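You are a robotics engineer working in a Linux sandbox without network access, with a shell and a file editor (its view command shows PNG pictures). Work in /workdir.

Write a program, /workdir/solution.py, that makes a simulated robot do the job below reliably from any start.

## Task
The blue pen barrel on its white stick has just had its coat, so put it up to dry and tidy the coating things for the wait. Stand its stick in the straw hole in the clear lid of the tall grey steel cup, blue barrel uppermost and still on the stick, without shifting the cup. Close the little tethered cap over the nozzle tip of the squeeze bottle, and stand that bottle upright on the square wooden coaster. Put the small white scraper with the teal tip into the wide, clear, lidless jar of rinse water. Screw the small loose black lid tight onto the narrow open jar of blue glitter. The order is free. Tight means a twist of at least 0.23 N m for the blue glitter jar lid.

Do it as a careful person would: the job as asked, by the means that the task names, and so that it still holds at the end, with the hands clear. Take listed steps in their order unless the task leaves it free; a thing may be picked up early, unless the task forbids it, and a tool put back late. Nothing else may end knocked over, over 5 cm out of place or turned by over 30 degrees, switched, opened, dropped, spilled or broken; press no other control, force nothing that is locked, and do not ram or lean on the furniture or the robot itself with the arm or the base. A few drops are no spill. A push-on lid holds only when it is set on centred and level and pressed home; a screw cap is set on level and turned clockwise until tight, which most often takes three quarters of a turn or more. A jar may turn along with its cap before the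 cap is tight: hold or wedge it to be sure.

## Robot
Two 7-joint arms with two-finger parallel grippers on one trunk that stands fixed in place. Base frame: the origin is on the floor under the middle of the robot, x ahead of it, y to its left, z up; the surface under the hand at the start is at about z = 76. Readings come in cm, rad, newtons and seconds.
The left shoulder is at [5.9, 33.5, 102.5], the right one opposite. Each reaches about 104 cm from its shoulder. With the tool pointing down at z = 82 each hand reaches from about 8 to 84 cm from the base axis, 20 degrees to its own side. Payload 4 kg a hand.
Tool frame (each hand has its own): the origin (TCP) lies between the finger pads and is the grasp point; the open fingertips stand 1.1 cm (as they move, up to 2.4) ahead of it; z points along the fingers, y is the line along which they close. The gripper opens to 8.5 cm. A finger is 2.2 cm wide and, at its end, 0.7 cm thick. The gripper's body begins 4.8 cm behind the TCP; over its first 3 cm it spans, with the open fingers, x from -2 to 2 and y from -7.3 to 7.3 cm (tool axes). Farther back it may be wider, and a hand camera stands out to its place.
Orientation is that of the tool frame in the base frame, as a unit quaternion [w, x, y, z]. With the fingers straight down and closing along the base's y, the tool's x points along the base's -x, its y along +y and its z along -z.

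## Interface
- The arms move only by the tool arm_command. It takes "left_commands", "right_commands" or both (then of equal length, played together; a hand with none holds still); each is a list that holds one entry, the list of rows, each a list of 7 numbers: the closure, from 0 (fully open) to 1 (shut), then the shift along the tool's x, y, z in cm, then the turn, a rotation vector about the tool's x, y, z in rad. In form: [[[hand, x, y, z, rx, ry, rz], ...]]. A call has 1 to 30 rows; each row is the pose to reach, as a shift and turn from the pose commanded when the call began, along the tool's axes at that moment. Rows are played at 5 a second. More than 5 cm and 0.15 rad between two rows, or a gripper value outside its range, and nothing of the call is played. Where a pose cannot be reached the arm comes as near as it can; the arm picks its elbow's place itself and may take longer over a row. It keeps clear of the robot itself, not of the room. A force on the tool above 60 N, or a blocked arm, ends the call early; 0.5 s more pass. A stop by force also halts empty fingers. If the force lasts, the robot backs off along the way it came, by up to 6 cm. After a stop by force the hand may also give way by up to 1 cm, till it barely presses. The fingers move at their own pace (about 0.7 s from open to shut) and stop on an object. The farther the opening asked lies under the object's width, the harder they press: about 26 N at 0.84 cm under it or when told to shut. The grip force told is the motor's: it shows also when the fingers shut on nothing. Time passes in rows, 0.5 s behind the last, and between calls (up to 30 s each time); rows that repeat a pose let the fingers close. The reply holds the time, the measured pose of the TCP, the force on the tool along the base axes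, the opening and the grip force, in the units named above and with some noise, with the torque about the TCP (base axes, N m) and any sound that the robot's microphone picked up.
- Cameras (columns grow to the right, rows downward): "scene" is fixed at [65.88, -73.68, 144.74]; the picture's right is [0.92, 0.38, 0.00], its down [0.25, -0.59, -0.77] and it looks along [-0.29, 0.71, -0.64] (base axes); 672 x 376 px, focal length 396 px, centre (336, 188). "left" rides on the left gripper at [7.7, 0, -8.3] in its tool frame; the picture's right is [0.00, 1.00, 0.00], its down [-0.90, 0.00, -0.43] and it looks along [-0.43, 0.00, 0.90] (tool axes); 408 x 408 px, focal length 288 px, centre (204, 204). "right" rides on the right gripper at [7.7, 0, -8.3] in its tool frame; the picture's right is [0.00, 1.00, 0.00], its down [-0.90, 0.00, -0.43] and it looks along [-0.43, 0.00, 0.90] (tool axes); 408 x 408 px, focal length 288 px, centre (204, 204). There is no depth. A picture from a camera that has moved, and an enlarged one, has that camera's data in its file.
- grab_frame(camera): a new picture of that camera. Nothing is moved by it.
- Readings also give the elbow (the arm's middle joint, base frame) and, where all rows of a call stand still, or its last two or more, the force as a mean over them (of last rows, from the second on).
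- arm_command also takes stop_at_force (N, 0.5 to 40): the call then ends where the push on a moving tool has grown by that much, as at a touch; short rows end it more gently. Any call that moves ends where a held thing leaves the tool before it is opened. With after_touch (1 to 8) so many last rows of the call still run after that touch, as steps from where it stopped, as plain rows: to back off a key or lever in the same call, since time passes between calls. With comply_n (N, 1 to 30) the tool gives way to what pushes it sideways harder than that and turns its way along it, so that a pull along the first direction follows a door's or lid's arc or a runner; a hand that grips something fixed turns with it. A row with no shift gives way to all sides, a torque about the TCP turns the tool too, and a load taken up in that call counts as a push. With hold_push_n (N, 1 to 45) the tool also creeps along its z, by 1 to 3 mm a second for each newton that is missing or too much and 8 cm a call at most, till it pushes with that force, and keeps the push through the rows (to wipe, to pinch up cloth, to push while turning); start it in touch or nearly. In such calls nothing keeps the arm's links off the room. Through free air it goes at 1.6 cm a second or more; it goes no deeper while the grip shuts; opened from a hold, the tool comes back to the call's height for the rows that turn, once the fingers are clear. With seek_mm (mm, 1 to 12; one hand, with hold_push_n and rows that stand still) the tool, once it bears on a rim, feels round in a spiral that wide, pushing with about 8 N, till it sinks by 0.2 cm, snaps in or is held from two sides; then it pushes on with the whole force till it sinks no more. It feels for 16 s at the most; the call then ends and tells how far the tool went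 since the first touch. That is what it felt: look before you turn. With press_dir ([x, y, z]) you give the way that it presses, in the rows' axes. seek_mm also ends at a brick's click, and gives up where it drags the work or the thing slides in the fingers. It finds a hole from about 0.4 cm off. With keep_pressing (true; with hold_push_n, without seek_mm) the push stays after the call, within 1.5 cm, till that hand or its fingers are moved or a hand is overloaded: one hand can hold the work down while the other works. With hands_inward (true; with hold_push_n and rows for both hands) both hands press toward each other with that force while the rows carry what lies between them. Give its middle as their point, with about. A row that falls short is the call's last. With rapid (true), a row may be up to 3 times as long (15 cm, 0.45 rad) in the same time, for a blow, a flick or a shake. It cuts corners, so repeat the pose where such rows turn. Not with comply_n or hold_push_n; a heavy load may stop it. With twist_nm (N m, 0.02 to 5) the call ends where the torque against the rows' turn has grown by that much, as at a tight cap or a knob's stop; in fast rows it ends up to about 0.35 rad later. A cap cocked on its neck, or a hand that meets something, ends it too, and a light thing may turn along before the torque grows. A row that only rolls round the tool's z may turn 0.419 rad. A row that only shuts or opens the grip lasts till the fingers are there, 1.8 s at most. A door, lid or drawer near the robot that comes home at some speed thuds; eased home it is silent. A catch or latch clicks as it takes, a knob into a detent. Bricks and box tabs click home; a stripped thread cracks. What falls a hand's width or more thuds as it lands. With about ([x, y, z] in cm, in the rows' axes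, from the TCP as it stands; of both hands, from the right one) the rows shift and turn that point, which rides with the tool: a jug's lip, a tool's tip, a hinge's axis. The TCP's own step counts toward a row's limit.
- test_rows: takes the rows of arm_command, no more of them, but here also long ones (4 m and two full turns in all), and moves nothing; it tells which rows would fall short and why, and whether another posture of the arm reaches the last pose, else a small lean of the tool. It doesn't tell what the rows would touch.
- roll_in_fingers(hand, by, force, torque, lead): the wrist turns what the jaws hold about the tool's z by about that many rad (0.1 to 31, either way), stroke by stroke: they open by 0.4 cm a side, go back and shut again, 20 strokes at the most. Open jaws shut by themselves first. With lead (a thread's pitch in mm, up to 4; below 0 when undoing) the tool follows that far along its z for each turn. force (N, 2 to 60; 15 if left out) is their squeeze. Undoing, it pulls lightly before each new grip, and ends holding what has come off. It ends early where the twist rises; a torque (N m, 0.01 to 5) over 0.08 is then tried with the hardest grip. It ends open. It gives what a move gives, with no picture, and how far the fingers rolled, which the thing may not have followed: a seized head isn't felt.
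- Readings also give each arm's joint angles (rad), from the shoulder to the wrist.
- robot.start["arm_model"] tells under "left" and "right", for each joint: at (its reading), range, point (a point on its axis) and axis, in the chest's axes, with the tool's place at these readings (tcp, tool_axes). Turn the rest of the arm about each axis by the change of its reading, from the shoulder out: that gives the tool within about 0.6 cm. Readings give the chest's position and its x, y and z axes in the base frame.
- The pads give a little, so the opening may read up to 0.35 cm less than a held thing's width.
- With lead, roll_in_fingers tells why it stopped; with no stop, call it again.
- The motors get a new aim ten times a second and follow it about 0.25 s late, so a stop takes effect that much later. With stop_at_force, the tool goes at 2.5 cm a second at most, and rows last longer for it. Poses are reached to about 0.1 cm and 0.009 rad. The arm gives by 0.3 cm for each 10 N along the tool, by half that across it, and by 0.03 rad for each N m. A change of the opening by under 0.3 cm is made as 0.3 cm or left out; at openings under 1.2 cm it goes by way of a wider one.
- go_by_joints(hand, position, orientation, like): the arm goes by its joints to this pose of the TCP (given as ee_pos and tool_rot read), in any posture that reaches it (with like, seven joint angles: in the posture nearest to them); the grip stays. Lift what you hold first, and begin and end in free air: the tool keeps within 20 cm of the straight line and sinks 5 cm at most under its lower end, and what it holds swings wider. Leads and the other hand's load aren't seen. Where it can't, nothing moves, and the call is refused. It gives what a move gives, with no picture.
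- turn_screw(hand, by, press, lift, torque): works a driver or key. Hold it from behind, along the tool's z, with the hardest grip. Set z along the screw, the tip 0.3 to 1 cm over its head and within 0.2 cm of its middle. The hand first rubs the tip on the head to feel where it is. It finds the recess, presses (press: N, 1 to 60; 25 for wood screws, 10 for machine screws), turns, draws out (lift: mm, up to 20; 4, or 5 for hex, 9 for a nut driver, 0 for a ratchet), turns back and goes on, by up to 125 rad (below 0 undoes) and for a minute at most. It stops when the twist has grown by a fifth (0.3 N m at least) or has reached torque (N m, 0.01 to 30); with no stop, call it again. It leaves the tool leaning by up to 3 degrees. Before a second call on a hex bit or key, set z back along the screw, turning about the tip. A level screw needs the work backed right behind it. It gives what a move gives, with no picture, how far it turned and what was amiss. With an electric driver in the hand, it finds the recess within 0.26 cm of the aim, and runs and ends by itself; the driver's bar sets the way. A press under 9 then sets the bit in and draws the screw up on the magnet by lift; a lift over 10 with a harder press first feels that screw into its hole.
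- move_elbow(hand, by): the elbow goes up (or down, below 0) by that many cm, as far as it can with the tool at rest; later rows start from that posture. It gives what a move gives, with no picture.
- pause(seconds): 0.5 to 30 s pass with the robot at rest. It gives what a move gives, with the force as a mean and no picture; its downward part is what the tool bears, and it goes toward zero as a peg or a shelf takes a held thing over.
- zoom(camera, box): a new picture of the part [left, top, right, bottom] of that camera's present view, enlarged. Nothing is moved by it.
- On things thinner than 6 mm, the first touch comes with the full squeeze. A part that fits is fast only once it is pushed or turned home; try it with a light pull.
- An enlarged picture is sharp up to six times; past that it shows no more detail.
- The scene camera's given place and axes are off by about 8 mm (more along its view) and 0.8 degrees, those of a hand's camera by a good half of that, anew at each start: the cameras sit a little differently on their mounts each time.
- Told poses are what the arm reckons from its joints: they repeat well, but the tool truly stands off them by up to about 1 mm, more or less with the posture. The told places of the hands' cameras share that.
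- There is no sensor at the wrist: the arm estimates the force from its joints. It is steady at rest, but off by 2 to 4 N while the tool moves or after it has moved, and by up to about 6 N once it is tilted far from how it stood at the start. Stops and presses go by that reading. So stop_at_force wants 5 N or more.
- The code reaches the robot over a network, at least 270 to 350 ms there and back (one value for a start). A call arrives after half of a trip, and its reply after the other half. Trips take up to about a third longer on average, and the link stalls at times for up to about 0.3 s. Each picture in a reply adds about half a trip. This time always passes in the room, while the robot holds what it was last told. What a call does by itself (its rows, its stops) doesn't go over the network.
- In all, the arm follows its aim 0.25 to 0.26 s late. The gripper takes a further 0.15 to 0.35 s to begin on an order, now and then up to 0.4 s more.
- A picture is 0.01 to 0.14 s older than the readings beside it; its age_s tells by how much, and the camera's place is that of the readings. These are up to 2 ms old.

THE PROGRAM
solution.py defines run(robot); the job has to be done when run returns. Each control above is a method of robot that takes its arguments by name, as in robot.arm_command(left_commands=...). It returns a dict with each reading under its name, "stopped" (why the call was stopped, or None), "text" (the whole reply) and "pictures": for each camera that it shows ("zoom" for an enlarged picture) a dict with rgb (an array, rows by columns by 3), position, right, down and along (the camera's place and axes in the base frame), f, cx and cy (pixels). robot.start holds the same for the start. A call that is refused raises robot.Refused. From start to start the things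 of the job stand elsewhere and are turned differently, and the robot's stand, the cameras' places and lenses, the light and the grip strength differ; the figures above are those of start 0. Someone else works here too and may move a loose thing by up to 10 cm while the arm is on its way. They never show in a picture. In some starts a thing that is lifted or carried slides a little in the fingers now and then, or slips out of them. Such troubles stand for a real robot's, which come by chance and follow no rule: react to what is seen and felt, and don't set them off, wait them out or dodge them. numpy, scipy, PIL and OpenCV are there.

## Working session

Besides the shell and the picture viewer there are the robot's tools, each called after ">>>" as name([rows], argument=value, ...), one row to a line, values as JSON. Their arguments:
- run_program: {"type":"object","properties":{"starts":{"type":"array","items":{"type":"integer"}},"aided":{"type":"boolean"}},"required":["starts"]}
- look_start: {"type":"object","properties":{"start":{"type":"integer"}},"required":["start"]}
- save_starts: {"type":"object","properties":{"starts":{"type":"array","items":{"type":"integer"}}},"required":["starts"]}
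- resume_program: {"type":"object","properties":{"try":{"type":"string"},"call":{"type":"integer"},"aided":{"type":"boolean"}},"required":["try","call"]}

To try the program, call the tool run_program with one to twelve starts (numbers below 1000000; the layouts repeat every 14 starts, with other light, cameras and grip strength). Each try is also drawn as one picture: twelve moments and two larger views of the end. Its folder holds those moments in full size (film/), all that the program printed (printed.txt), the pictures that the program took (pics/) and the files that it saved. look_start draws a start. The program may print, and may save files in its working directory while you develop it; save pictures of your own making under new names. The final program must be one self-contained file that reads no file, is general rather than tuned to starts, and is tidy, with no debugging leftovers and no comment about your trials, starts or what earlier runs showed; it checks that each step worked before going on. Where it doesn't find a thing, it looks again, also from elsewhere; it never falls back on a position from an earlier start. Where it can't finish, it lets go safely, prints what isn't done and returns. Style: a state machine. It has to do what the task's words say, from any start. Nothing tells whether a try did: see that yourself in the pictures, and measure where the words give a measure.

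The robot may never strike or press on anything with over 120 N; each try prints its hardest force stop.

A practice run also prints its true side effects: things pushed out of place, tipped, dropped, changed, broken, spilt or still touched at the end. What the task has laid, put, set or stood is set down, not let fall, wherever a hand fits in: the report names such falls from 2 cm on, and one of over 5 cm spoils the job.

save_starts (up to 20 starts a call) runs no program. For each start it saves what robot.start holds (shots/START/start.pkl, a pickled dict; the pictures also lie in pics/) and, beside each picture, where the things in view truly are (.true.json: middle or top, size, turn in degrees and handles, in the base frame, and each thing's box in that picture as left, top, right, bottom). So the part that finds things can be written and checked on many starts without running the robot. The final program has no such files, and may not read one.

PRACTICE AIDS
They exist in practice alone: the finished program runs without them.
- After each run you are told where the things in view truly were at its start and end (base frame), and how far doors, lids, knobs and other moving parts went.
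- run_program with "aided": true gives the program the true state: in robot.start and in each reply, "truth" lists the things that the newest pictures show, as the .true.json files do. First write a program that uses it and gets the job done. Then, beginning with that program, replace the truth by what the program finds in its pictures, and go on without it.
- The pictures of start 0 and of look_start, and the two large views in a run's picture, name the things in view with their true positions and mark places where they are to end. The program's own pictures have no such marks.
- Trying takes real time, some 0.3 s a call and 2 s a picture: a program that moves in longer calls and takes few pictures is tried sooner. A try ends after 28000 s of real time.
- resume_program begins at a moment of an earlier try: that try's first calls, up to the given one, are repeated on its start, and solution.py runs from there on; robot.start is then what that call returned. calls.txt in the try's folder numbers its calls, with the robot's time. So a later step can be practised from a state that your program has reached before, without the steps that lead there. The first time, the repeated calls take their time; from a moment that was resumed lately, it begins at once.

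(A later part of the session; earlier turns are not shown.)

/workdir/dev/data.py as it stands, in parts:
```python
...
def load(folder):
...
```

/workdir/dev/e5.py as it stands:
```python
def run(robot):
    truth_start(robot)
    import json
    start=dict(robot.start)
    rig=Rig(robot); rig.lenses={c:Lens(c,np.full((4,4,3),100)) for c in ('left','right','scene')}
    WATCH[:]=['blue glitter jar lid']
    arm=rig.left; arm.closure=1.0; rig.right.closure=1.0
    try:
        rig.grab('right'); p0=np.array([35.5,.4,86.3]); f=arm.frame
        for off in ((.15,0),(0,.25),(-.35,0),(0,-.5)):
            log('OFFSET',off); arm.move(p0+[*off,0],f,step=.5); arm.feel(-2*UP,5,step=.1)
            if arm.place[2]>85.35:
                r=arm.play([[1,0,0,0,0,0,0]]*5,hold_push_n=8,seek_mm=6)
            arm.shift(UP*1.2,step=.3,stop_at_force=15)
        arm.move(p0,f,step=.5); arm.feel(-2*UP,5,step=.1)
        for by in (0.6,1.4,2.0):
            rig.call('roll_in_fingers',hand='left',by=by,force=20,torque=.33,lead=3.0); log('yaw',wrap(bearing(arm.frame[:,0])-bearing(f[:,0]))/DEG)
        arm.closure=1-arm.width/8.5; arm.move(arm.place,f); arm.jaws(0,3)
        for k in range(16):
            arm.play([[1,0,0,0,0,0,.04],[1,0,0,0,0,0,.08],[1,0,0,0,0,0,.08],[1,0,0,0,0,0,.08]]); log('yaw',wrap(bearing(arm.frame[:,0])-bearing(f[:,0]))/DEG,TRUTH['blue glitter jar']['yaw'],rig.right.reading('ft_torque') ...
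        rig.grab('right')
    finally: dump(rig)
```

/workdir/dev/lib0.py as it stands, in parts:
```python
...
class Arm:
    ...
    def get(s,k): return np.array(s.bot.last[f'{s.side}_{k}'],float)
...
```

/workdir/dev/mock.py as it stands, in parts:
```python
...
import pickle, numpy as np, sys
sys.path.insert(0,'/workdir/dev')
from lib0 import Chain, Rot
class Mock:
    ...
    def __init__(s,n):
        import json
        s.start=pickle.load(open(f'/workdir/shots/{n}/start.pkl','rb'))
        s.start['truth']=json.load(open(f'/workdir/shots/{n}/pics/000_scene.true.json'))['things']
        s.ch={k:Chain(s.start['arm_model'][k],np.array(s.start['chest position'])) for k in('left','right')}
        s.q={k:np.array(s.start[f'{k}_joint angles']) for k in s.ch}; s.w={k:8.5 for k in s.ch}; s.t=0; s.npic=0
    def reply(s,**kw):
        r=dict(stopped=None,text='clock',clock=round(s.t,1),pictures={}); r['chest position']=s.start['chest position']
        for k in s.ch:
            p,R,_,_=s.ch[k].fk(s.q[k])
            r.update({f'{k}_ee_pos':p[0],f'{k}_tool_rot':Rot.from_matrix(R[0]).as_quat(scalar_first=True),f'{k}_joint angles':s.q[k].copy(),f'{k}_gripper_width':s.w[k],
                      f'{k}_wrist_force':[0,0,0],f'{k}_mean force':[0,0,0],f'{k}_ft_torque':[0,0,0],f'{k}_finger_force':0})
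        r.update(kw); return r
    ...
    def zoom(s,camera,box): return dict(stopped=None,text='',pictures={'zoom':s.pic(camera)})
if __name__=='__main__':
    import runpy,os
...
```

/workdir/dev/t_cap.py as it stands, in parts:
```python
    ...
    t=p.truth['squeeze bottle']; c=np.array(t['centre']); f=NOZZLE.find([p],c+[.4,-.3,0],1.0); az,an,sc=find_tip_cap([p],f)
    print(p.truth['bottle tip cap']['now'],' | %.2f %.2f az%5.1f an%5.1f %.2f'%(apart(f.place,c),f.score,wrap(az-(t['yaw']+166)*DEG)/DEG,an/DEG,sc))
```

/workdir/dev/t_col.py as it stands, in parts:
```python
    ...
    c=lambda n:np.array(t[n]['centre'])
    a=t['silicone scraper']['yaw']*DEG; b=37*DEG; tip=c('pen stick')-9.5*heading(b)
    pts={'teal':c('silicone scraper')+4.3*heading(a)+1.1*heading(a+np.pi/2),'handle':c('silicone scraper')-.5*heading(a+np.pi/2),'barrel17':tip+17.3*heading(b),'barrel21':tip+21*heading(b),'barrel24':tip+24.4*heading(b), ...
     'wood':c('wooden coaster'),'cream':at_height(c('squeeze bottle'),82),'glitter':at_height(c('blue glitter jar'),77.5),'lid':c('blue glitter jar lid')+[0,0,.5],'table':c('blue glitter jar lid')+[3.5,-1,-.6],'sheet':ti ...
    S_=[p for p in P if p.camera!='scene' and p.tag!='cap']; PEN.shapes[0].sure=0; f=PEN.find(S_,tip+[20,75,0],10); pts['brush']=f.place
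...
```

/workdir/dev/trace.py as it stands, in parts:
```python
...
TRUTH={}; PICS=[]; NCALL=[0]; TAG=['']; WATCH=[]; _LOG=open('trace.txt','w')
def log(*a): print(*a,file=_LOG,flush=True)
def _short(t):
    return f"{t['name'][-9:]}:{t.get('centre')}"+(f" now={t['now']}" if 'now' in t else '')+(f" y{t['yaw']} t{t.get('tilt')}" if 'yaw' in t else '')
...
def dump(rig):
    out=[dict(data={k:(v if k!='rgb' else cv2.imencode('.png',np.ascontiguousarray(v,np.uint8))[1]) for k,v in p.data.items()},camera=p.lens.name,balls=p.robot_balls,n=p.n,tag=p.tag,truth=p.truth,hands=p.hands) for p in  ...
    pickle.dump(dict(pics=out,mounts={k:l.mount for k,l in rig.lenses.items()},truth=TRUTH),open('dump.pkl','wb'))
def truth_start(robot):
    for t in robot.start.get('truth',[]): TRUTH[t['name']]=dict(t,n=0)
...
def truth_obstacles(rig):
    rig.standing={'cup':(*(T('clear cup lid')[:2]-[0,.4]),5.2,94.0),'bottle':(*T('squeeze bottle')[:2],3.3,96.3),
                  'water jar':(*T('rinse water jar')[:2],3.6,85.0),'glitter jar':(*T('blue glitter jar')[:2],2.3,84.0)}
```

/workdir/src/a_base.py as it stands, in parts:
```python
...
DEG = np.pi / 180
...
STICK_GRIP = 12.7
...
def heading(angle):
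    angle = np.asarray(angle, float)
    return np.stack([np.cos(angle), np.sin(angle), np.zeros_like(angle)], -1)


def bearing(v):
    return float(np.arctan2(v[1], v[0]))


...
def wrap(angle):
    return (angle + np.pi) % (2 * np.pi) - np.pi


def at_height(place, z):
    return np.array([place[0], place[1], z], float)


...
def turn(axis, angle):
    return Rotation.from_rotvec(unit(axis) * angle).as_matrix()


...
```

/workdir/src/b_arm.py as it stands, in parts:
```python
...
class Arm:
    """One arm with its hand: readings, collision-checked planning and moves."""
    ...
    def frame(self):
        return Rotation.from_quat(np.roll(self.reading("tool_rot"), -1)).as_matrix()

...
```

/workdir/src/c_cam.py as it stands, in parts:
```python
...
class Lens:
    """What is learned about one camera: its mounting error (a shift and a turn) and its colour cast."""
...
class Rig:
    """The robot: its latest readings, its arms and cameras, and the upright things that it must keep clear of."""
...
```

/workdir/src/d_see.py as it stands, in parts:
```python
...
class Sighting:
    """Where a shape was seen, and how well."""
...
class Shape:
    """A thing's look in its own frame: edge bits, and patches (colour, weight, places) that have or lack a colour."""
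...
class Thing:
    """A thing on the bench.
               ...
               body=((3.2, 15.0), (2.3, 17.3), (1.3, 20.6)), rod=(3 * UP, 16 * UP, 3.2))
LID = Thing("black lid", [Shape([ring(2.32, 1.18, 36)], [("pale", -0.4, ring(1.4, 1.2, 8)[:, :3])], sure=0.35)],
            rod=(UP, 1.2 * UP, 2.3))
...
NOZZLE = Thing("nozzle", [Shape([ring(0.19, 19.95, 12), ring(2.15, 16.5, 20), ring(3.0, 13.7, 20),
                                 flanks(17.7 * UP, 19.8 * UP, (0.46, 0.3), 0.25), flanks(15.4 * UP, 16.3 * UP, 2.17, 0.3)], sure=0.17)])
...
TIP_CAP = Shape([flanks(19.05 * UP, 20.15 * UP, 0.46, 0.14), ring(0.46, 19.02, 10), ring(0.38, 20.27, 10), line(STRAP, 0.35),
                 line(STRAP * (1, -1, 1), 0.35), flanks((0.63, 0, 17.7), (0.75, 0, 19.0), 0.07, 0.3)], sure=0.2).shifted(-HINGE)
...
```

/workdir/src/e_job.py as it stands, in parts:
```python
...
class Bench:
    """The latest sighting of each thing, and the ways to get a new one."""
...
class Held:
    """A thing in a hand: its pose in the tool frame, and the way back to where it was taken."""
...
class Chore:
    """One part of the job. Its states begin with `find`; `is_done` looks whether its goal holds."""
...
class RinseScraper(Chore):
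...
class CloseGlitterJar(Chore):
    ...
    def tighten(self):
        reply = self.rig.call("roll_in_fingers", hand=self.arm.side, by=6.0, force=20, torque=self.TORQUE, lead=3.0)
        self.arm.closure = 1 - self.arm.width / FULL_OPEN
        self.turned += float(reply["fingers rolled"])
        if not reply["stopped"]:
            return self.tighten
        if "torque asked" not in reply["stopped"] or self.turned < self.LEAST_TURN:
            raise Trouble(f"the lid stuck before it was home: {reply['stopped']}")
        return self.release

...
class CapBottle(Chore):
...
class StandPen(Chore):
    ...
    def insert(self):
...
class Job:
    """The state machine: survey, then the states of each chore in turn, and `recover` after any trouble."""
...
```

```bash
cd /workdir && cat > dev/full.py <<'EOF'

# ---- dev wrapper for the full job
import traceback
NAMES={'water jar':'rinse water jar','glitter jar':'blue glitter jar','bottle':'squeeze bottle','nozzle':'squeeze bottle','black lid':'blue glitter jar lid','coaster':'wooden coaster'}
def true_pose(name,t=None):
    t=t or TRUTH
    c=lambda n:np.array(t[n]['centre'],float)
    try:
        if name=='scraper':
            a=t['silicone scraper']['yaw']*DEG; return c('silicone scraper')-.5*heading(a+np.pi/2),a+3*DEG
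        if name=='pen':
            a=(t['pen stick']['yaw']-90)*DEG; return c('pen stick')+(STICK_GRIP-9.5)*heading(a),a
        if name=='cup': return c('clear cup lid')-[0,.4,0],None
        if name=='coaster': return c('wooden coaster'),t['wooden coaster']['yaw']*DEG
        return c(NAMES[name]),None
    except KeyError: return None,None
SHAPE_NAME={id(s):(t.name,i) for t in (*Bench.THINGS,NOZZLE) for i,s in enumerate(t.shapes)}; SHAPE_NAME[id(TIP_CAP)]=('tipcap',0)
_fit=Shape.fit
def _fit_logged(self,pictures,posing,guesses,steps,blur):
    t0=time.process_time(); s=_fit(self,pictures,posing,guesses,steps,blur)
    name,i=SHAPE_NAME.get(id(self),('?',0)); p,a=true_pose(name)
    err='' if p is None else f' err={(s.place-p)[:2]}'+('' if a is None else f' da={wrap(s.azimuth-a)/DEG:.0f}')
    if name=='tipcap': err=f' open={np.arccos(s.frame[2,2])/DEG:.0f} true={TRUTH.get("bottle tip cap",{}).get("now")}'
    log(f"   fit {name}{i} pics={[PICS.index(q) for q in pictures] if len(pictures)<5 else len(pictures)} {s.score:.2f}{'' if s.sure else ' UNSURE'} at {s.place}{err} {time.process_time()-t0:.1f}s")
    return s
Shape.fit=_fit_logged
def _wrap_state(cls,name):
    f=getattr(cls,name)
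    def g(self,*a,**k):
        TAG[0]=f'{cls.__name__}.{name}'; log(f'== {TAG[0]} cpu={time.process_time():.0f}')
        try: return f(self,*a,**k)
        except Trouble as e: log('!! TROUBLE',e); raise
    g.__name__=name; setattr(cls,name,g)
import inspect
for _c in (*Chore.__subclasses__(),Job):
    for _n,_f in list(vars(_c).items()):
        if inspect.isfunction(_f) and not _n.startswith('_') and _f.__code__.co_argcount==1 and _n not in('lift','run'): _wrap_state(_c,_n)
_moved={}
_call2=Rig.call
def _watch_moves(self,control,**kw):
    r=_call2(self,control,**kw)
    for t in r.get('truth',[]):
        if 'centre' in t and 'scrap ' not in t['name']+' ' and t['name'] in MOVERS:
            key=(*t['centre'],t.get('tilt',0)/5,t.get('now',0)/5)
            if t['name'] in _moved and np.abs(np.subtract(key,_moved[t['name']])).max()>0.25: log('   ~~',_short(t))
            if t['name'] not in _moved or np.abs(np.subtract(key,_moved[t['name']])).max()>0.25: _moved[t['name']]=key
    return r
MOVERS={*NAMES.values(),'silicone scraper','pen stick','clear cup lid','bottle tip cap'}
Rig.call=_watch_moves
def run(robot):
    truth_start(robot)
    for t in TRUTH.values():
        if t['name'] in MOVERS: _moved[t['name']]=(*t['centre'],t.get('tilt',0)/5,t.get('now',0)/5); log('   ..',_short(t))
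    job=Job(robot)
    try: job.run()
    except Exception: log(traceback.format_exc()); raise
    finally:
        log('END clock',job.rig.readings['clock'],'cpu',time.process_time()); print('clock',job.rig.readings['clock'],'calls',NCALL[0],'pics',len(PICS))
        dump(job.rig)
EOF
cat > dev/mockfull.py <<'EOF'
"""Run the full job on the kinematic mock with truth-based finders."""
import sys,os,glob,time
sys.path.insert(0,'/workdir/dev')
from mock import Mock
os.chdir('/tmp')
src='\n'.join(open(f).read() for f in sorted(glob.glob('/workdir/src/*.py'))+['/workdir/dev/trace.py','/workdir/dev/full.py'])
open('/tmp/_full.py','w').write(src)
import types
M=types.ModuleType('sol'); sys.modules['sol']=M; exec(compile(src,'/tmp/_full.py','exec'),M.__dict__)
import numpy as np
class Sim(Mock):
    def reply(s,**kw):
        r=super().reply(**kw)
        for k in s.ch:
            if s.obj[k] and s.w[k]<s.obj[k]: r[f'{k}_gripper_width']=s.obj[k]; r[f'{k}_finger_force']=30
        return r
    def roll_in_fingers(s,**kw):
        s.lidded=True; s.w[kw['hand']]=7
        return s.reply(stopped='the twist at the wrist rose to the torque asked for',**{'fingers rolled':4.6})
def go(n,edit=None):
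    sim=Sim(n); sim.obj={'left':0,'right':0}; sim.lidded=False; sim.capped=False
    if edit: edit({t['name']:t for t in sim.start['truth']})
    def find(self,pictures,near=None,within=0,floor=M.TABLE):
        if self is M.STAND: return M.Sighting(self.shapes[0],np.array([86.4,-14.7,76]),np.eye(3),1)
        p,a=M.true_pose(self.name)
        if self is M.BOTTLE and floor>M.TABLE: p=near
        return M.Sighting(self.shapes[int(self is M.GLITTER_JAR and sim.lidded)],M.at_height(p,floor+self.lift),M.turn(M.UP,a or 0),1)
    M.Thing.find=find; M.Thing.refind=lambda self,pictures,last,**k:last
    def cap(pictures,b):
        ax=M.TRUTH['bottle tip cap']['axis']
        return M.Sighting(M.TIP_CAP,b.place,M.turn(M.UP,M.bearing(ax)-np.pi/2)@M.turn((0,1,0),0 if sim.capped else 1.2),1)
    M.find_tip_cap=cap
    M.Held.remeasure=lambda *a,**k:True
    M.Lens.calibrate=lambda *a:None
    M.RinseScraper.is_done=M.StandPen.is_done=lambda self,arm:self.arm is not None
    if not hasattr(M,'_g'): M._g=M.Chore.grasp; M._l=M.Arm.let_go; M._s=M.CapBottle.sweep; M._lo=M.Arm.lower
    def grasp(self,thing,plan,opening,width,*a,**k): sim.obj[plan.arm.side]=width; return M._g(self,thing,plan,opening,width,*a,**k)
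    def let_go(self,by): M._l(self,by); sim.obj[self.side]=0
    def sweep(self): sim.obj={'left':0,'right':0}; r=M._s(self); sim.capped=True; return r
    def lower(self,z,**k): M._lo(self,z+.6,**k); return True
    M.Chore.grasp=grasp; M.Arm.let_go=let_go; M.CapBottle.sweep=sweep; M.Arm.lower=lower
    M.dump=lambda rig:None; M.PICS.clear(); M.NCALL[0]=0
    t=time.process_time(); print('--- start',n); M.run(sim); print('cpu',round(time.process_time()-t))
if __name__=='__main__':
    for n in sys.argv[1:]: go(int(n))
EOF
python3 dev/mockfull.py 0 2>&1 | tail -20
```

```text
    try: job.run()
         ~~~~~~~^^
  File "/tmp/_full.py", line 1549, in run
    state = state() or self.chore_done
            ~~~~~^^
  File "/tmp/_full.py", line 1677, in g
    try: return f(self,*a,**k)
                ~^^^^^^^^^^^^^
  File "/tmp/_full.py", line 1557, in survey
    self.bench.survey()
    ~~~~~~~~~~~~~~~~~^^
  File "/tmp/_full.py", line 956, in survey
    seen = thing.find(pictures)
  File "/workdir/dev/mockfull.py", line 27, in find
    return M.Sighting(self.shapes[int(self is M.GLITTER_JAR and sim.lidded)],M.at_height(p,floor+self.lift),M.turn(M.UP,a or 0),1)
                                                                             ~~~~~~~~~~~^^^^^^^^^^^^^^^^^^^
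  File "/tmp/_full.py", line 72, in at_height
    return np.array([place[0], place[1], z], float)
                     ~~~~~^^^
TypeError: 'NoneType' object is not subscriptable
```

```bash
cd /workdir && python3 - <<'EOF'
import re
s=open('dev/mock.py').read()
s=s.replace("""        s.start['truth']=json.load(open(f'/workdir/shots/{n}/pics/000_scene.true.json'))['things']
""","""        import glob,os
        tr={t['name']:t for f in glob.glob(f'/workdir/shots/{n}/pics/*.true.json') for t in json.load(open(f))['things']}
        if os.path.exists(f'/workdir/runs/006_start{n}/dump.pkl'): tr.update(pickle.load(open(f'/workdir/runs/006_start{n}/dump.pkl','rb'))['truth'])
        tr.setdefault('blue glitter jar lid',dict(name='blue glitter jar lid',centre=[44,20,76.6]))
        s.start['truth']=list(tr.values())
""")
open('dev/mock.py','w').write(s)
EOF
python3 dev/mockfull.py 0 2>&1 | tail -20
```

```text
--- start 0
Done: put the scraper into the jar of rinse water
Done: screw the black lid tight onto the glitter jar
Done: close the tip cap of the squeeze bottle
Done: stand the squeeze bottle on the coaster
Done: stand the pen's stick in the straw hole of the cup
clock 390.6 calls 161 pics 45
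cpu 8
```

```bash
cd /workdir && python3 dev/mockfull.py 1 2 3 4 5 6 7 8 9 10 11 12 13 2>&1 | grep -v '^Done' | uniq -c | tail -70
```

```text
      1 --- start 1
      5 Trouble in 'hold' (screw the black lid tight onto the glitter jar): no way to hold the glitter jar
      1 NOT DONE: screw the black lid tight onto the glitter jar
      1 clock 541.6 calls 242 pics 86
      1 cpu 13
      1 --- start 2
      1 clock 371.7 calls 159 pics 45
      1 cpu 10
      1 --- start 3
      5 Trouble in 'hold' (screw the black lid tight onto the glitter jar): no way to hold the glitter jar
      1 NOT DONE: screw the black lid tight onto the glitter jar
      1 clock 556.0 calls 240 pics 86
      1 cpu 20
      1 --- start 4
      1 Trouble in 'find' (screw the black lid tight onto the glitter jar): no clear way for the right arm
      3 Trouble in 'recover' (screw the black lid tight onto the glitter jar): no clear way for the right arm
      1 NOT DONE: screw the black lid tight onto the glitter jar
      1 NOT DONE: close the tip cap of the squeeze bottle
      1 NOT DONE: stand the squeeze bottle on the coaster
      1 NOT DONE: stand the pen's stick in the straw hole of the cup
      1 clock 87.3 calls 41 pics 16
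      1 cpu 4
      1 --- start 5
      1 clock 378.0 calls 161 pics 45
      1 cpu 7
      1 --- start 6
      5 Trouble in 'pick' (put the scraper into the jar of rinse water): no way to take the scraper to its place
      1 NOT DONE: put the scraper into the jar of rinse water
      1 clock 551.5 calls 246 pics 85
      1 cpu 12
      1 --- start 7
      1 clock 372.6 calls 157 pics 45
      1 cpu 8
      1 --- start 8
      1 clock 367.4 calls 155 pics 45
      1 cpu 7
      1 --- start 9
      1 clock 388.1 calls 160 pics 45
      1 cpu 8
      1 --- start 10
      1 clock 367.4 calls 155 pics 45
      1 cpu 8
      1 --- start 11
      1 clock 368.7 calls 156 pics 45
      1 cpu 7
      1 --- start 12
      5 Trouble in 'pick' (put the scraper into the jar of rinse water): no way to take the scraper to its place
      1 NOT DONE: put the scraper into the jar of rinse water
      1 clock 506.7 calls 237 pics 85
      1 cpu 13
      1 --- start 13
      5 Trouble in 'hold' (screw the black lid tight onto the glitter jar): no way to hold the glitter jar
      1 Trouble in 'aim' (stand the pen's stick in the straw hole of the cup): no clear way for the left arm
      1 NOT DONE: screw the black lid tight onto the glitter jar
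      1 clock 656.2 calls 284 pics 98
      1 cpu 23
```

```bash
cd /workdir && cat src/*.py dev/trace.py dev/full.py > solution.py && echo ok
```

```text
ok
```

>>> run_program(starts=[0,2,5,7], aided=true)

```text
start 0: the simulator could not run this start; take another

start 2: the program ran to its end; ended at 1211 s after 366 calls; force stops 0; side effects: none; picture: runs/009_start2/film.png
truly, at the start (base frame, cm): bottle tip cap middle [63.8, -0.1, 94.4], turned to 72.0 degrees (shut 0.0, open 100.0); squeeze bottle middle [65.3, -2.4, 84.2], turned -43.0 degrees; wooden coaster middle [69.4, 16.0, 76.5], turned 76.0 degrees; silicone scraper middle [34.5, -8.3, 76.5], turned 80.0 degrees; rinse water jar middle [29.3, 41.1, 80.5], turned 136.0 degrees; blue glitter jar middle [46.1, 10.9, 79.7], turned 143.0 degrees; pen stick middle [60.0, -23.2, 76.7], turned 127.0 degrees; drying cup straw hole top [48.0, -5.0, 83.9], turned -90.0 degrees; clear cup lid middle [48.0, -4.6, 93.2], turned -90.0 degrees; crumpled paper scrap middle [44.9, -6.0, 89.0], turned -7.0 degrees; crumpled paper scrap middle [46.8, -8.0, 88.6], turned -119.0 degrees; crumpled paper scrap middle [49.3, -7.9, 88.7], turned -26.0 degrees; crumpled paper scrap middle [45.2, -3.9, 89.0], turned -51.0 degrees; crumpled paper scrap middle [45.6, -7.0, 87.6], turned -124.0 degrees; crumpled paper scrap middle [48.1, -8.2, 87.3], turned 100.0 degrees; crumpled paper scrap middle [46.8, -2.4, 89.1], turned 116.0 degrees
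truly, at the end (base frame, cm): bottle tip cap middle [70.5, 15.8, 96.2], turned to -0.0 degrees (shut 0.0, open 100.0); squeeze bottle middle [70.9, 15.7, 85.0], turned -3.0 degrees; wooden coaster middle [69.4, 16.0, 76.5], turned 76.0 degrees; silicone scraper middle [29.3, 41.8, 81.4], turned -24.0 degrees; rinse water jar middle [29.3, 41.1, 80.5], turned 136.0 degrees; blue glitter jar middle [45.9, 11.4, 79.7], turned 144.0 degrees; pen stick middle [48.1, -5.3, 93.3], turned -170.0 degrees; tumbler middle [62.0, -51.9, 85.8], turned -83.0 degrees; left turner arm middle [60.2, -37.1, 85.8], turned to 0.0 degrees (shut 0.0, open 360.0)
truly, parts that move: bottle tip cap turns from 0 (shut) to 100 (open) degrees: 72 at the start, -0 to 72 on the way, -0 at the end; left turner arm turns from 0 (shut) to 360 (open) degrees: 0 at the start, 0 to 0 on the way, 0 at the end; stand pole slides from 0 (shut) to 130 (open) mm: 0.1 at the start, 0.1 to 0.1 on the way, 0.1 at the end; stand twist clutch turns from 0 (shut) to 90 (open) degrees: 0 at the start, 0 to 0 on the way, 0 at the end; phone holder turns from 0 (shut) to 80 (open) degrees: 0 at the start, 0 to 0 on the way, 0 at the end; heat gun button slides from 0 (shut) to 2 (open) mm: -0 at the start, -0 to -0 on the way, -0 at the end
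Trouble in 'tighten' (screw the black lid tight onto the glitter jar): the lid stuck before it was home: the force on the tool changed by as much as was asked; the commanded pose is now the measured one
Trouble in 'tighten' (screw the black lid tight onto the glitter jar): the lid stuck before it was home: the arm has no room for the strokes
Trouble in 'aim' (stand the pen's stick in the straw hole of the cup): no clear way for the left arm
Trouble in 'aim' (stand the pen's stick in the straw hole of the cup): no clear way for the left arm
Done: put the scraper into the jar of rinse water
Done: screw the black lid tight onto the glitter jar
Done: close the tip cap of the squeeze bottle
Done: stand the squeeze bottle on the coaster
Done: stand the pen's stick in the straw hole of the cup
clock 1210.8 calls 366 pics 108

start 5: the simulator could not run this start; take another

start 7: the program did not end by itself; ended at 334 s after 122 calls; force stops 0; side effects: none; picture: runs/009_start7/film.png
truly, at the start (base frame, cm): bottle tip cap middle [66.4, -2.8, 94.4], turned to 72.0 degrees (shut 0.0, open 100.0); squeeze bottle middle [64.0, -4.1, 84.2], turned -136.0 degrees; wooden coaster middle [59.8, 12.8, 76.5], turned 97.0 degrees; silicone scraper middle [26.9, 7.0, 76.5], turned 72.0 degrees; rinse water jar middle [25.1, 25.8, 80.5], turned -61.0 degrees; blue glitter jar middle [34.7, 8.9, 79.7], turned -140.0 degrees; pen stick middle [55.0, -28.2, 76.7], turned 127.0 degrees; drying cup straw hole top [43.0, -10.0, 83.9], turned -90.0 degrees; clear cup lid middle [43.0, -9.6, 93.2], turned -90.0 degrees; crumpled paper scrap middle [40.2, -8.9, 89.0], turned -51.0 degrees; crumpled paper scrap middle [41.8, -13.0, 88.6], turned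 -119.0 degrees; crumpled paper scrap middle [41.8, -7.4, 89.1], turned 116.0 degrees; crumpled paper scrap middle [44.3, -12.9, 88.7], turned -26.0 degrees; crumpled paper scrap middle [44.3, -7.1, 88.7], turned -142.0 degrees; crumpled paper scrap middle [42.8, -6.8, 87.6], turned 100.0 degrees; crumpled paper scrap middle [45.2, -12.3, 87.2], turned 175.0 degrees
truly, at the end (base frame, cm): bottle tip cap middle [66.4, -2.8, 94.4], turned to 72.0 degrees (shut 0.0, open 100.0); squeeze bottle middle [64.0, -4.1, 84.2], turned -136.0 degrees; wooden coaster middle [59.8, 12.8, 76.5], turned 97.0 degrees; silicone scraper middle [25.1, 25.9, 81.2], turned -50.0 degrees; rinse water jar middle [25.1, 25.8, 80.5], turned -61.0 degrees; pen stick middle [55.0, -28.2, 76.7], turned 127.0 degrees; clear cup lid middle [43.0, -9.6, 93.2], turned -90.0 degrees; left turner arm middle [55.2, -42.1, 85.8], turned to 0.0 degrees (shut 0.0, open 360.0); crumpled paper scrap middle [41.8, -7.4, 89.1], turned 116.0 degrees; steel drying cup middle [43.0, -10.0, 84.6], turned -90.0 degrees
truly, parts that move: bottle tip cap turns from 0 (shut) to 100 (open) degrees: 72 at the start, 72 to 72 on the way, 72 at the end; left turner arm turns from 0 (shut) to 360 (open) degrees: 0 at the start, 0 to 0 on the way, 0 at the end; right turner arm turns from 0 (shut) to 360 (open) degrees: -0 at the start, -0 to -0 on the way, -0 at the end
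Trouble in 'tighten' (screw the black lid tight onto the glitter jar): the lid stuck before it was home: the grip shut on nothing
Trouble in 'find' (screw the black lid tight onto the glitter jar): the glitter jar is not where it was
```

```bash
cd /workdir; free -m; ls runs/009*; tail -5 runs/009_start7/printed.txt; tail -5 runs/009_start7/trace.txt | cut -c1-300; wc runs/009*/trace.txt
```

```text
               total        used        free      shared  buff/cache   available
Mem:            3984         354        3646          13         201        3629
Swap:              0           0           0
runs/009_start0:
pics
printed.txt
solution.py
trace.txt

runs/009_start2:
calls.txt
dump.pkl
film
film.png
pics
printed.txt
solution.py
trace.txt

runs/009_start5:
pics
printed.txt
solution.py
trace.txt

runs/009_start7:
calls.txt
film
film.png
pics
printed.txt
solution.py
trace.txt
Trouble in 'tighten' (screw the black lid tight onto the glitter jar): the lid stuck before it was home: the grip shut on nothing
Trouble in 'find' (screw the black lid tight onto the glitter jar): the glitter jar is not where it was
   fit glitter jar1 pics=8 0.45 at [34.94  8.89 76.  ] err=[ 0.14 -0.01] 0.6s
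   fit coaster0 pics=8 1.08 at [59.97 12.91 76.  ] err=[0.17 0.11] da=-0 0.4s
   fit bottle0 pics=8 0.62 at [64.21 -4.09 76.  ] err=[0.21 0.01] 1.2s
   fit black lid0 pics=8 0.33 UNSURE at [34.91  8.78 76.  ] err=[ 0.11 -0.12] 0.5s
   fit scraper0 pics=8 0.42 UNSURE at [ 66.15 -21.55  76.5 ] err=[ 41.43 -47.13] da=81 0.3s
   279   3386  20496 runs/009_start0/trace.txt
   617   7463  45475 runs/009_start2/trace.txt
   362   4414  26838 runs/009_start5/trace.txt
   219   2601  15652 runs/009_start7/trace.txt
  1477  17864 108461 total
```

```bash
cd /workdir && grep -v '^\[.*\(grab_frame\|zoom\)' runs/009_start7/trace.txt | sed -e 's/ T=\[[^]]*\]//' -e 's/  */ /g' | cut -c1-230 | sed -n '1,200p'
```

```text
 .. e tip cap:[66.4, -2.8, 94.4] now=72.0
 .. ze bottle:[64.0, -4.1, 84.2] y-136.0 t0
 .. n coaster:[59.8, 12.8, 76.5] y97.0 t0
 .. e scraper:[26.9, 7.0, 76.5] y72.0 t0
 .. water jar:[25.1, 25.8, 80.5] y-61.0 t0
 .. itter jar:[34.7, 8.9, 79.7] y-140.0 t0
 .. pen stick:[55.0, -28.2, 76.7] y127.0 t90
 .. r cup lid:[43.0, -9.6, 93.2] y-90.0 t0
== Job.survey cpu=1
[1 t=2.9] go_ r p=[ 29.99 -50.01 112.04] F=[-0.7 -0.9 1.8] w=8.51 gf=0.1 dq=0.10 
[2 t=5.4] go_ l p=[ 40.2 21.5 105.61] F=[-0.5 0.1 2. ] w=8.51 gf=0.1 dq=0.01 
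[3 t=8.2] go_ l p=[ 39.16 22.66 101.62] F=[0. 1.9 1.7] w=8.51 gf=0.0 dq=0.03 
[5 t=11.2] go_ l p=[ 42.54 19.22 104.87] F=[0.3 1.4 0.5] w=8.51 gf=0.1 dq=0.06 
[6 t=14.6] go_ l p=[ 48.23 17.07 106.98] F=[ 0.9 1. -0.5] w=8.51 gf=0.1 dq=0.04 
[8 t=18.3] go_ l p=[ 29.79 16.19 113.45] F=[ 0.8 -0.2 -0.3] w=8.51 gf=0.1 dq=0.02 
[10 t=20.9] go_ l p=[ 27.34 40.52 113.44] F=[-0.8 0.5 0.8] w=8.51 gf=0.1 dq=0.01 
[12 t=23.1] go_ l p=[ 30.03 50.04 112.04] F=[-0.1 0.1 0.9] w=8.51 gf=0.0 dq=0.01 
[13 t=25.8] go_ r p=[ 38.36 -29.72 105.51] F=[-1.6 -0.2 1.3] w=8.51 gf=0.0 dq=0.01 
[14 t=27.9] go_ r p=[ 39.15 -22.64 101.64] F=[-2. -1.6 1. ] w=8.51 gf=0.0 dq=0.01 
[16 t=30.9] go_ r p=[ 42.51 -19.2 105.11] F=[-3.1 -0.8 -0.5] w=8.51 gf=0.0 dq=0.07 
[17 t=34.2] go_ r p=[ 48.24 -17.03 107.04] F=[-2.8 -1.8 0.5] w=8.51 gf=0.0 dq=0.08 
[19 t=37.9] go_ r p=[ 29.8 -16.22 113.43] F=[-1.5 -0.7 -0.4] w=8.51 gf=0.0 dq=0.02 
[21 t=40.6] go_ r p=[ 27.31 -40.47 113.41] F=[-2.7 -1.7 -0.1] w=8.51 gf=0.1 dq=0.02 
 fit phone stand0 pics=10 0.56 at [ 86.57 -14.79 76. ] 1.5s
 fit cup0 pics=10 0.64 at [43.1 -9.96 76. ] err=[0.1 0.04] 0.8s
 fit water jar0 pics=10 0.67 at [25.14 25.81 76. ] err=[0.04 0.01] 1.1s
 fit glitter jar0 pics=10 0.82 at [34.79 8.92 76. ] err=[0.09 0.02] 1.0s
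 fit glitter jar1 pics=10 0.44 at [34.72 8.6 76. ] err=[ 0.02 -0.3 ] 0.9s
 fit coaster0 pics=10 1.11 at [59.95 12.9 76. ] err=[0.15 0.1 ] da=-90 0.6s
 fit bottle0 pics=10 0.62 at [64.22 -4.07 76. ] err=[0.22 0.03] 1.7s
 fit black lid0 pics=10 0.61 at [44.11 20.04 76. ] err=[0.11 0.04] 0.8s
 fit scraper0 pics=10 1.29 at [27.57 6.85 76.5 ] err=[0.2 0. ] da=1 0.5s
 fit scraper1 pics=10 0.72 at [27.54 6.7 76.5 ] err=[ 0.16 -0.14] da=2 0.4s
 fit pen0 pics=10 1.00 at [ 57.59 -26.34 76.68] err=[ 0.04 -0.06] da=0 0.6s
== Job.choose cpu=13
== RinseScraper.find cpu=13
[23 t=53.1] go_ r p=[ 29.97 -50.03 111.98] F=[-1. -2.6 -1.1] w=8.51 gf=0.1 dq=0.01 
[24 t=56.0] go_ l p=[ 16.84 19.96 110.97] F=[ 0.9 -0.2 -1. ] w=8.51 gf=0.0 dq=0.02 
 fit scraper0 pics=[11] 1.28 at [27.63 6.89 76.5 ] err=[0.26 0.04] da=1 0.1s
== RinseScraper.pick cpu=13
[26 t=58.7] arm l p=[ 16.87 19.97 110.98] F=[ 0.8 -0.4 -1. ] w=4.45 gf=0.1 
[27 t=67.7] go_ l p=[26.53 2.59 87.8 ] F=[-1. 0.2 1. ] w=4.45 gf=0.0 dq=0.01 
 fit scraper0 pics=[12] 1.35 at [27.58 6.84 76.5 ] err=[ 0.21 -0.01] da=1 0.1s
[29 t=72.9] arm l p=[26.47 2.51 78.79] F=[-0.6 -0.2 1.5] w=4.45 gf=0.0 {'stop_at_force': 12} 
 fit scraper0 pics=[13] 1.27 at [27.57 6.77 76.5 ] err=[ 0.19 -0.08] da=1 0.1s
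[31 t=75.7] arm l p=[26.47 2.49 78.83] F=[-0.6 -0.2 1.5] w=2.53 gf=0.1 
[32 t=77.6] arm l p=[26.48 2.49 78.83] F=[-0.4 -0.3 1.6] w=2.18 gf=33.1 
[33 t=79.6] arm l p=[26.51 2.45 87.87] F=[ 1.1 -1. 1. ] w=2.18 gf=32.9 
 ~~ e scraper:[27.0, 6.9, 85.5] y73.0 t0
== RinseScraper.carry cpu=14
[34 t=88.2] go_ l p=[ 25.17 23.3 100.64] F=[ 0.3 0.8 -0.1] w=2.18 gf=32.9 dq=0.01 
 ~~ e scraper:[26.2, 24.3, 95.7] y-64.0 t72
[35 t=89.6] go_ l p=[25.4 24.5 98.67] F=[-0.8 0.4 -0.4] w=2.18 gf=33.1 dq=0.01 
 ~~ e scraper:[25.8, 25.8, 93.7] y-97.0 t78
== RinseScraper.aim cpu=14
[36 t=92.3] go_ r p=[ 21.03 -16.81 107.78] F=[-1.9 -0.7 -0.2] w=8.51 gf=0.1 dq=0.01 
[37 t=95.0] go_ r p=[ 13.41 6.24 110.1 ] F=[-3. -2.9 0.3] w=8.51 gf=0.1 dq=0.03 
 fit water jar0 pics=[14] 0.61 at [25.23 25.87 76. ] err=[0.13 0.07] 0.0s
 fit scraper0 pics=[14, 15] 1.06 at [25.15 25.88 93.98] err=[-0.15 0.03] da=12 0.3s
== RinseScraper.sink cpu=15
[40 t=101.7] arm l p=[25.43 24.52 87.89] F=[0.1 0.8 0.6] w=2.18 gf=33.6 {'stop_at_force': 12} 
 ~~ e scraper:[25.9, 25.8, 82.9] y-96.0 t78
[41 t=104.4] arm l p=[25.42 24.49 86.79] F=[0.7 1.1 2.8] w=2.18 gf=33.6 {'stop_at_force': 5.5} ['stopped in row 9 (left hand): the force on the tool changed by as much as was asked']
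 ~~ e scraper:[25.8, 25.8, 81.9] y-96.0 t78
[42 t=107.4] arm l p=[25.52 24.53 86.79] F=[0. 0.2 1.2] w=3.46 gf=0.1 
 ~~ e scraper:[25.1, 25.9, 81.2] y-50.0 t74
[43 t=111.1] arm l p=[26.01 21.32 98.92] F=[-1. 2.3 1.2] w=3.46 gf=0.0 
== RinseScraper.check cpu=15
[44 t=115.0] go_ l p=[ 20.15 27.83 106.09] F=[1.2 0.6 0.5] w=3.46 gf=0.0 dq=0.01 
== Job.chore_done cpu=15
== Job.choose cpu=15
== CloseGlitterJar.find cpu=15
[46 t=119.7] go_ r p=[ 30.01 -50. 112.03] F=[ 0.2 -1.1 1. ] w=8.51 gf=0.1 dq=0.01 
[47 t=122.0] go_ l p=[ 28.32 14.39 103.76] F=[2. 0.9 0.6] w=3.46 gf=0.0 dq=0.02 
 fit glitter jar0 pics=[17] 0.93 at [34.85 9.05 76. ] err=[0.15 0.15] 0.1s
[49 t=124.1] go_ l p=[ 35.06 23.26 105. ] F=[0.1 0.3 0.1] w=3.46 gf=0.0 dq=0.00 
 fit black lid0 pics=[18] 0.73 at [44.04 20.07 76. ] err=[0.04 0.07] 0.1s
== CloseGlitterJar.hold cpu=15
[51 t=129.9] go_ l p=[ 29.99 50.04 112.03] F=[ 0.4 -1.1 2.3] w=3.46 gf=0.1 dq=0.02 
[52 t=131.3] arm r p=[ 30. -50.01 112.03] F=[-0.3 -0.3 0.8] w=6.43 gf=0.0 
[53 t=135.8] go_ r p=[ 29.08 -21.05 106.73] F=[ 0.1 -2.9 -0.1] w=6.43 gf=0.0 dq=0.07 
[54 t=139.1] go_ r p=[32.23 10. 90.8 ] F=[ 0. -4.8 0.7] w=6.43 gf=0.0 dq=0.01 
 fit glitter jar0 pics=[19] 0.71 at [34.76 8.86 76. ] err=[ 0.06 -0.04] 0.1s
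[56 t=145.2] arm r p=[33.86 9.22 80.01] F=[-1.6 -4.6 0. ] w=6.4 gf=0.0 {'stop_at_force': 12} 
 fit glitter jar0 pics=[20] 0.66 at [34.77 8.81 76. ] err=[ 0.07 -0.09] 0.1s
[58 t=147.9] arm r p=[33.84 9.24 80.05] F=[-1.7 -4.6 0. ] w=4.45 gf=0.1 
[59 t=150.0] arm r p=[33.83 9.24 80.05] F=[-1.8 -4.6 -0.1] w=4.0 gf=33.3 
== CloseGlitterJar.pick cpu=17
[60 t=152.7] arm l p=[ 29.99 50.02 111.99] F=[ 0.2 -0.2 1.7] w=7.04 gf=0.0 
[61 t=155.4] go_ l p=[44.04 20.05 90.82] F=[ 1.5 -0.7 1.9] w=7.04 gf=0.1 dq=0.02 
 fit black lid0 pics=[21] 0.54 at [43.95 20.1 76. ] err=[-0.05 0.1 ] 0.1s
[63 t=161.9] arm l p=[43.97 20.11 78.25] F=[ 2. -0.6 -0.1] w=7.04 gf=0.0 {'stop_at_force': 12} 
 fit black lid0 pics=[22] 0.51 at [44. 20.05 76. ] err=[-0. 0.05] 0.1s
[65 t=164.3] arm l p=[43.98 20.11 78.27] F=[ 2. -0.6 -0.1] w=5.15 gf=0.0 
[66 t=166.1] arm l p=[43.98 20.11 78.28] F=[ 2. -0.6 -0.1] w=4.77 gf=33.1 
[67 t=168.8] arm l p=[43.97 20.1 90.83] F=[-0.8 0.5 0.6] w=4.77 gf=33.7 
 ~~ r jar lid:[44.0, 20.0, 89.2] y-90.0 t0
== CloseGlitterJar.carry cpu=18
[68 t=171.4] go_ l p=[34.8 8.9 90.95] F=[ 1. -1.3 0.4] w=4.77 gf=33.1 dq=0.01 
 ~~ r jar lid:[34.8, 8.8, 89.3] y-83.0 t0
== CloseGlitterJar.seat cpu=19
[69 t=173.8] arm l p=[34.75 9. 87.01] F=[0.2 0.1 1.7] w=4.77 gf=33.3 {'stop_at_force': 12} 
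 ~~ r jar lid:[34.8, 8.9, 85.4] y-83.0 t0
 fit black lid0 pics=[23, 24] 0.49 at [34.87 8.97 84.26] err=[0.07 0.07] 0.4s
[72 t=176.3] arm l p=[34.37 9.02 87.02] F=[0.3 0.1 1.2] w=4.77 gf=33.6 {'stop_at_force': 12} 
 ~~ r jar lid:[34.6, 8.8, 85.4] y-83.0 t9
[73 t=181.6] arm l p=[34.37 9.05 85.2 ] F=[-0.2 0. 0.4] w=4.77 gf=33.4 {'stop_at_force': 5.5} ['stopped in row 21 (left hand): the force on the tool changed by as much as was asked']
 ~~ r jar lid:[34.6, 8.9, 83.6] y-83.0 t5
== CloseGlitterJar.tighten cpu=19
[74 t=199.4] rol l p=[33.46 8.47 86.87] F=[0.7 0.6 1.3] w=0.0 gf=27.7 {'by': 6.0, 'force': 20, 'torque': 0.4, 'lead': 3.0} ['fingers rolled: 1.257', 'strokes: 2', 'stopped: the grip shut on nothing']
 ~~ itter jar:[35.2, 8.8, 79.9] y-137.0 t6
 ~~ r jar lid:[35.6, 8.6, 83.6] y-168.0 t6
!! TROUBLE the lid stuck before it was home: the grip shut on nothing
== Job.recover cpu=19
[75 t=202.7] arm l p=[34.79 8.93 90.93] F=[0.4 0. 2.2] w=0.0 gf=26.9 
[76 t=205.4] go_ l p=[ 29.96 50.03 112.05] F=[-0.2 1. 1.3] w=0.0 gf=26.9 dq=0.01 
[77 t=208.3] arm r p=[34.31 9.12 80.23] F=[-0.9 -3.7 0. ] w=6.14 gf=0.2 
 ~~ itter jar:[34.8, 8.9, 79.7] y-138.0 t0
 ~~ r jar lid:[34.8, 8.9, 83.4] y-168.0 t0
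[78 t=211.3] arm r p=[32.12 9.85 90.76] F=[-2.2 -4. -0.3] w=6.14 gf=0.0 
[79 t=215.1] go_ r p=[ 35.57 -32.2 106.01] F=[ 0.2 -1.9 0.3] w=6.14 gf=0.0 dq=0.02 
[80 t=218.5] go_ r p=[ 30. -50.01 111.97] F=[-3.1 0.2 1.6] w=6.14 gf=0.0 dq=0.02 
== Job.survey cpu=19
[81 t=225.1] go_ l p=[ 38.15 26.76 103.77] F=[0.8 1.5 0.9] w=0.0 gf=27.1 dq=0.01 
[83 t=233.4] go_ l p=[ 41.74 8.01 106.69] F=[ 1.6 -0.7 -1.3] w=0.0 gf=27.5 dq=0.01 
[85 t=237.7] go_ l p=[ 29.7 8.54 113.5 ] F=[ 1.4 -1.1 0.8] w=0.0 gf=27.3 dq=0.07 
[87 t=241.3] go_ l p=[ 25.29 45.37 113.32] F=[ 0.4 -0.6 1. ] w=0.0 gf=27.7 dq=0.01 
[89 t=243.5] go_ l p=[ 30.01 50.02 112.02] F=[ 1.1 -0.9 1.8] w=0.0 gf=27.2 dq=0.05 
[90 t=249.6] go_ r p=[ 32.77 -26.16 104.91] F=[-3.5 -2.5 0.9] w=6.14 gf=0.2 dq=0.00 
[92 t=257.4] go_ r p=[ 49.22 5.12 108.82] F=[-0.9 -2.1 0.8] w=6.14 gf=0.1 dq=0.01 
[94 t=262.3] go_ r p=[ 33.27 -20.18 113.08] F=[-1. -0.8 1. ] w=6.14 gf=0.0 dq=0.02 
[96 t=265.7] go_ r p=[ 21.57 -46.54 112.78] F=[-0.3 -1.5 -0.5] w=6.14 gf=0.0 dq=0.04 
 fit phone stand0 pics=8 0.38 at [ 86.38 -14.46 76. ] 1.2s
 fit cup0 pics=8 0.68 at [43.12 -9.96 76. ] err=[0.12 0.04] 0.6s
 fit water jar0 pics=8 0.58 at [25.14 25.79 76. ] err=[ 0.04 -0.01] 0.7s
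 fit glitter jar0 pics=8 0.40 UNSURE at [56.91 54.38 76. ] err=[22.11 45.48] 0.7s
 fit glitter jar1 pics=8 0.42 at [34.89 8.85 76. ] err=[ 0.09 -0.05] 0.6s
 fit coaster0 pics=8 1.05 at [59.91 12.89 76. ] err=[0.11 0.09] da=-90 0.4s
 fit bottle0 pics=8 0.60 at [64.13 -4.02 76. ] err=[0.13 0.08] 1.2s
 fit black lid0 pics=8 0.43 at [73.87 24.8 76. ] err=[39.07 15.9 ] 0.5s
 fit scraper0 pics=8 0.53 UNSURE at [ 67.41 -18.52 76.5 ] err=[ 42.69 -44.1 ] da=81 0.3s
 fit scraper1 pics=8 0.56 UNSURE at [ 65.04 -19.89 76.5 ] err=[ 40.33 -45.47] da=92 0.3s
 fit pen0 pics=8 0.98 at [ 57.56 -26.3 76.68] err=[ 0. -0.03] da=1 0.5s
== Job.choose cpu=28
== CloseGlitterJar.find cpu=28
[98 t=275.7] go_ r p=[ 30.04 -49.96 111.94] F=[-0.9 -1.9 -1.1] w=6.14 gf=0.0 dq=0.05 
[99 t=278.9] go_ l p=[ 28.38 14.34 103.76] F=[ 1.2 -1. 0.6] w=0.0 gf=27.7 dq=0.02 
 fit glitter jar1 pics=[33] 0.39 UNSURE at [34.76 9.03 76. ] err=[-0.04 0.13] 0.1s
[101 t=287.0] go_ l p=[ 33.2 29.27 108.38] F=[ 1. -0.1 1.4] w=0.0 gf=27.5 dq=0.10 
 fit glitter jar1 pics=[33, 34] 0.38 UNSURE at [34.98 8.93 76. ] err=[0.18 0.03] 0.1s
 fit glitter jar0 pics=[33, 34] 0.23 UNSURE at [34.71 8.55 76. ] err=[-0.09 -0.35] 0.1s
 fit glitter jar1 pics=[33, 34] 0.38 UNSURE at [34.97 8.94 76. ] err=[0.17 0.04] 0.1s
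[103 t=296.1] go_ l p=[ 19.54 9.37 111.49] F=[ 1.7 -0.9 1. ] w=0.0 gf=27.1 dq=0.03 
 fit glitter jar1 pics=[33, 34, 35] 0.40 UNSURE at [34.94 8.99 76. ] err=[0.14 0.09] 0.1s
 fit glitter jar0 pics=[33, 34, 35] 0.25 UNSURE at [34.56 8.85 76. ] err=[-0.24 -0.05] 0.1s
 fit glitter jar1 pics=[33, 34, 35] 0.40 UNSURE at [34.94 8.99 76. ] err=[0.14 0.09] 0.1s
!! TROUBLE the glitter jar is not where it was
== Job.recover cpu=29
[105 t=299.6] go_ l p=[ 30.01 50. 111.98] F=[ 1.3 -0.1 0.7] w=0.0 gf=27.1 dq=0.01 
== Job.survey cpu=29
[106 t=303.5] go_ l p=[ 14.29 2.33 104.41] F=[ 2.6 -0.6 0.8] w=0.0 gf=27.6 dq=0.01 
[108 t=310.1] go_ l p=[ 50.13 24.69 105.14] F=[1.3 0.7 0.9] w=0.0 gf=26.9 dq=0.01 
[110 t=314.3] go_ l p=[ 25.72 19.73 112.85] F=[ 1.5 -1. 2.3] w=0.0 gf=26.9 dq=0.00 
[112 t=317.0] go_ l p=[ 27.57 43.36 113.61] F=[0.3 0. 0.4] w=0.0 gf=27.5 dq=0.02 
[114 t=319.5] go_ l p=[ 30.04 50.05 111.98] F=[0.5 0.1 2.3] w=0.0 gf=27.5 dq=0.01 
[115 t=323.8] go_ r p=[ 32.29 -12.17 108.8 ] F=[-2. -1.3 1. ] w=6.14 gf=0.1 dq=0.02 
[117 t=326.8] go_ r p=[ 45.58 -12.63 108.14] F=[-2.3 -2.9 -0.7] w=6.14 gf=0.0 dq=0.02 
[119 t=330.9] go_ r p=[ 28.96 -21.26 113.67] F=[-1.3 -2.1 0. ] w=6.14 gf=0.0 dq=0.00 
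[121 t=333.6] go_ r p=[ 25.85 -36.35 113.96] F=[-0.6 -1.9 -0.7] w=6.14 gf=0.0 dq=0.00 
 fit phone stand0 pics=8 0.47 at [ 86.51 -14.77 76. ] 1.0s
 fit cup0 pics=8 0.64 at [ 43.1 -10.02 76. ] err=[ 0.1 -0.02] 0.5s
 fit water jar0 pics=8 0.65 at [25.22 25.87 76. ] err=[0.12 0.07] 0.6s
 fit glitter jar0 pics=8 0.35 UNSURE at [35.03 8.44 76. ] err=[ 0.23 -0.46] 0.6s
 fit glitter jar1 pics=8 0.45 at [34.94 8.89 76. ] err=[ 0.14 -0.01] 0.6s
 fit coaster0 pics=8 1.08 at [59.97 12.91 76. ] err=[0.17 0.11] da=-0 0.4s
 fit bottle0 pics=8 0.62 at [64.21 -4.09 76. ] err=[0.21 0.01] 1.2s
 fit black lid0 pics=8 0.33 UNSURE at [34.91 8.78 76. ] err=[ 0.11 -0.12] 0.5s
 fit scraper0 pics=8 0.42 UNSURE at [ 66.15 -21.55 76.5 ] err=[ 41.43 -47.13] da=81 0.3s
```

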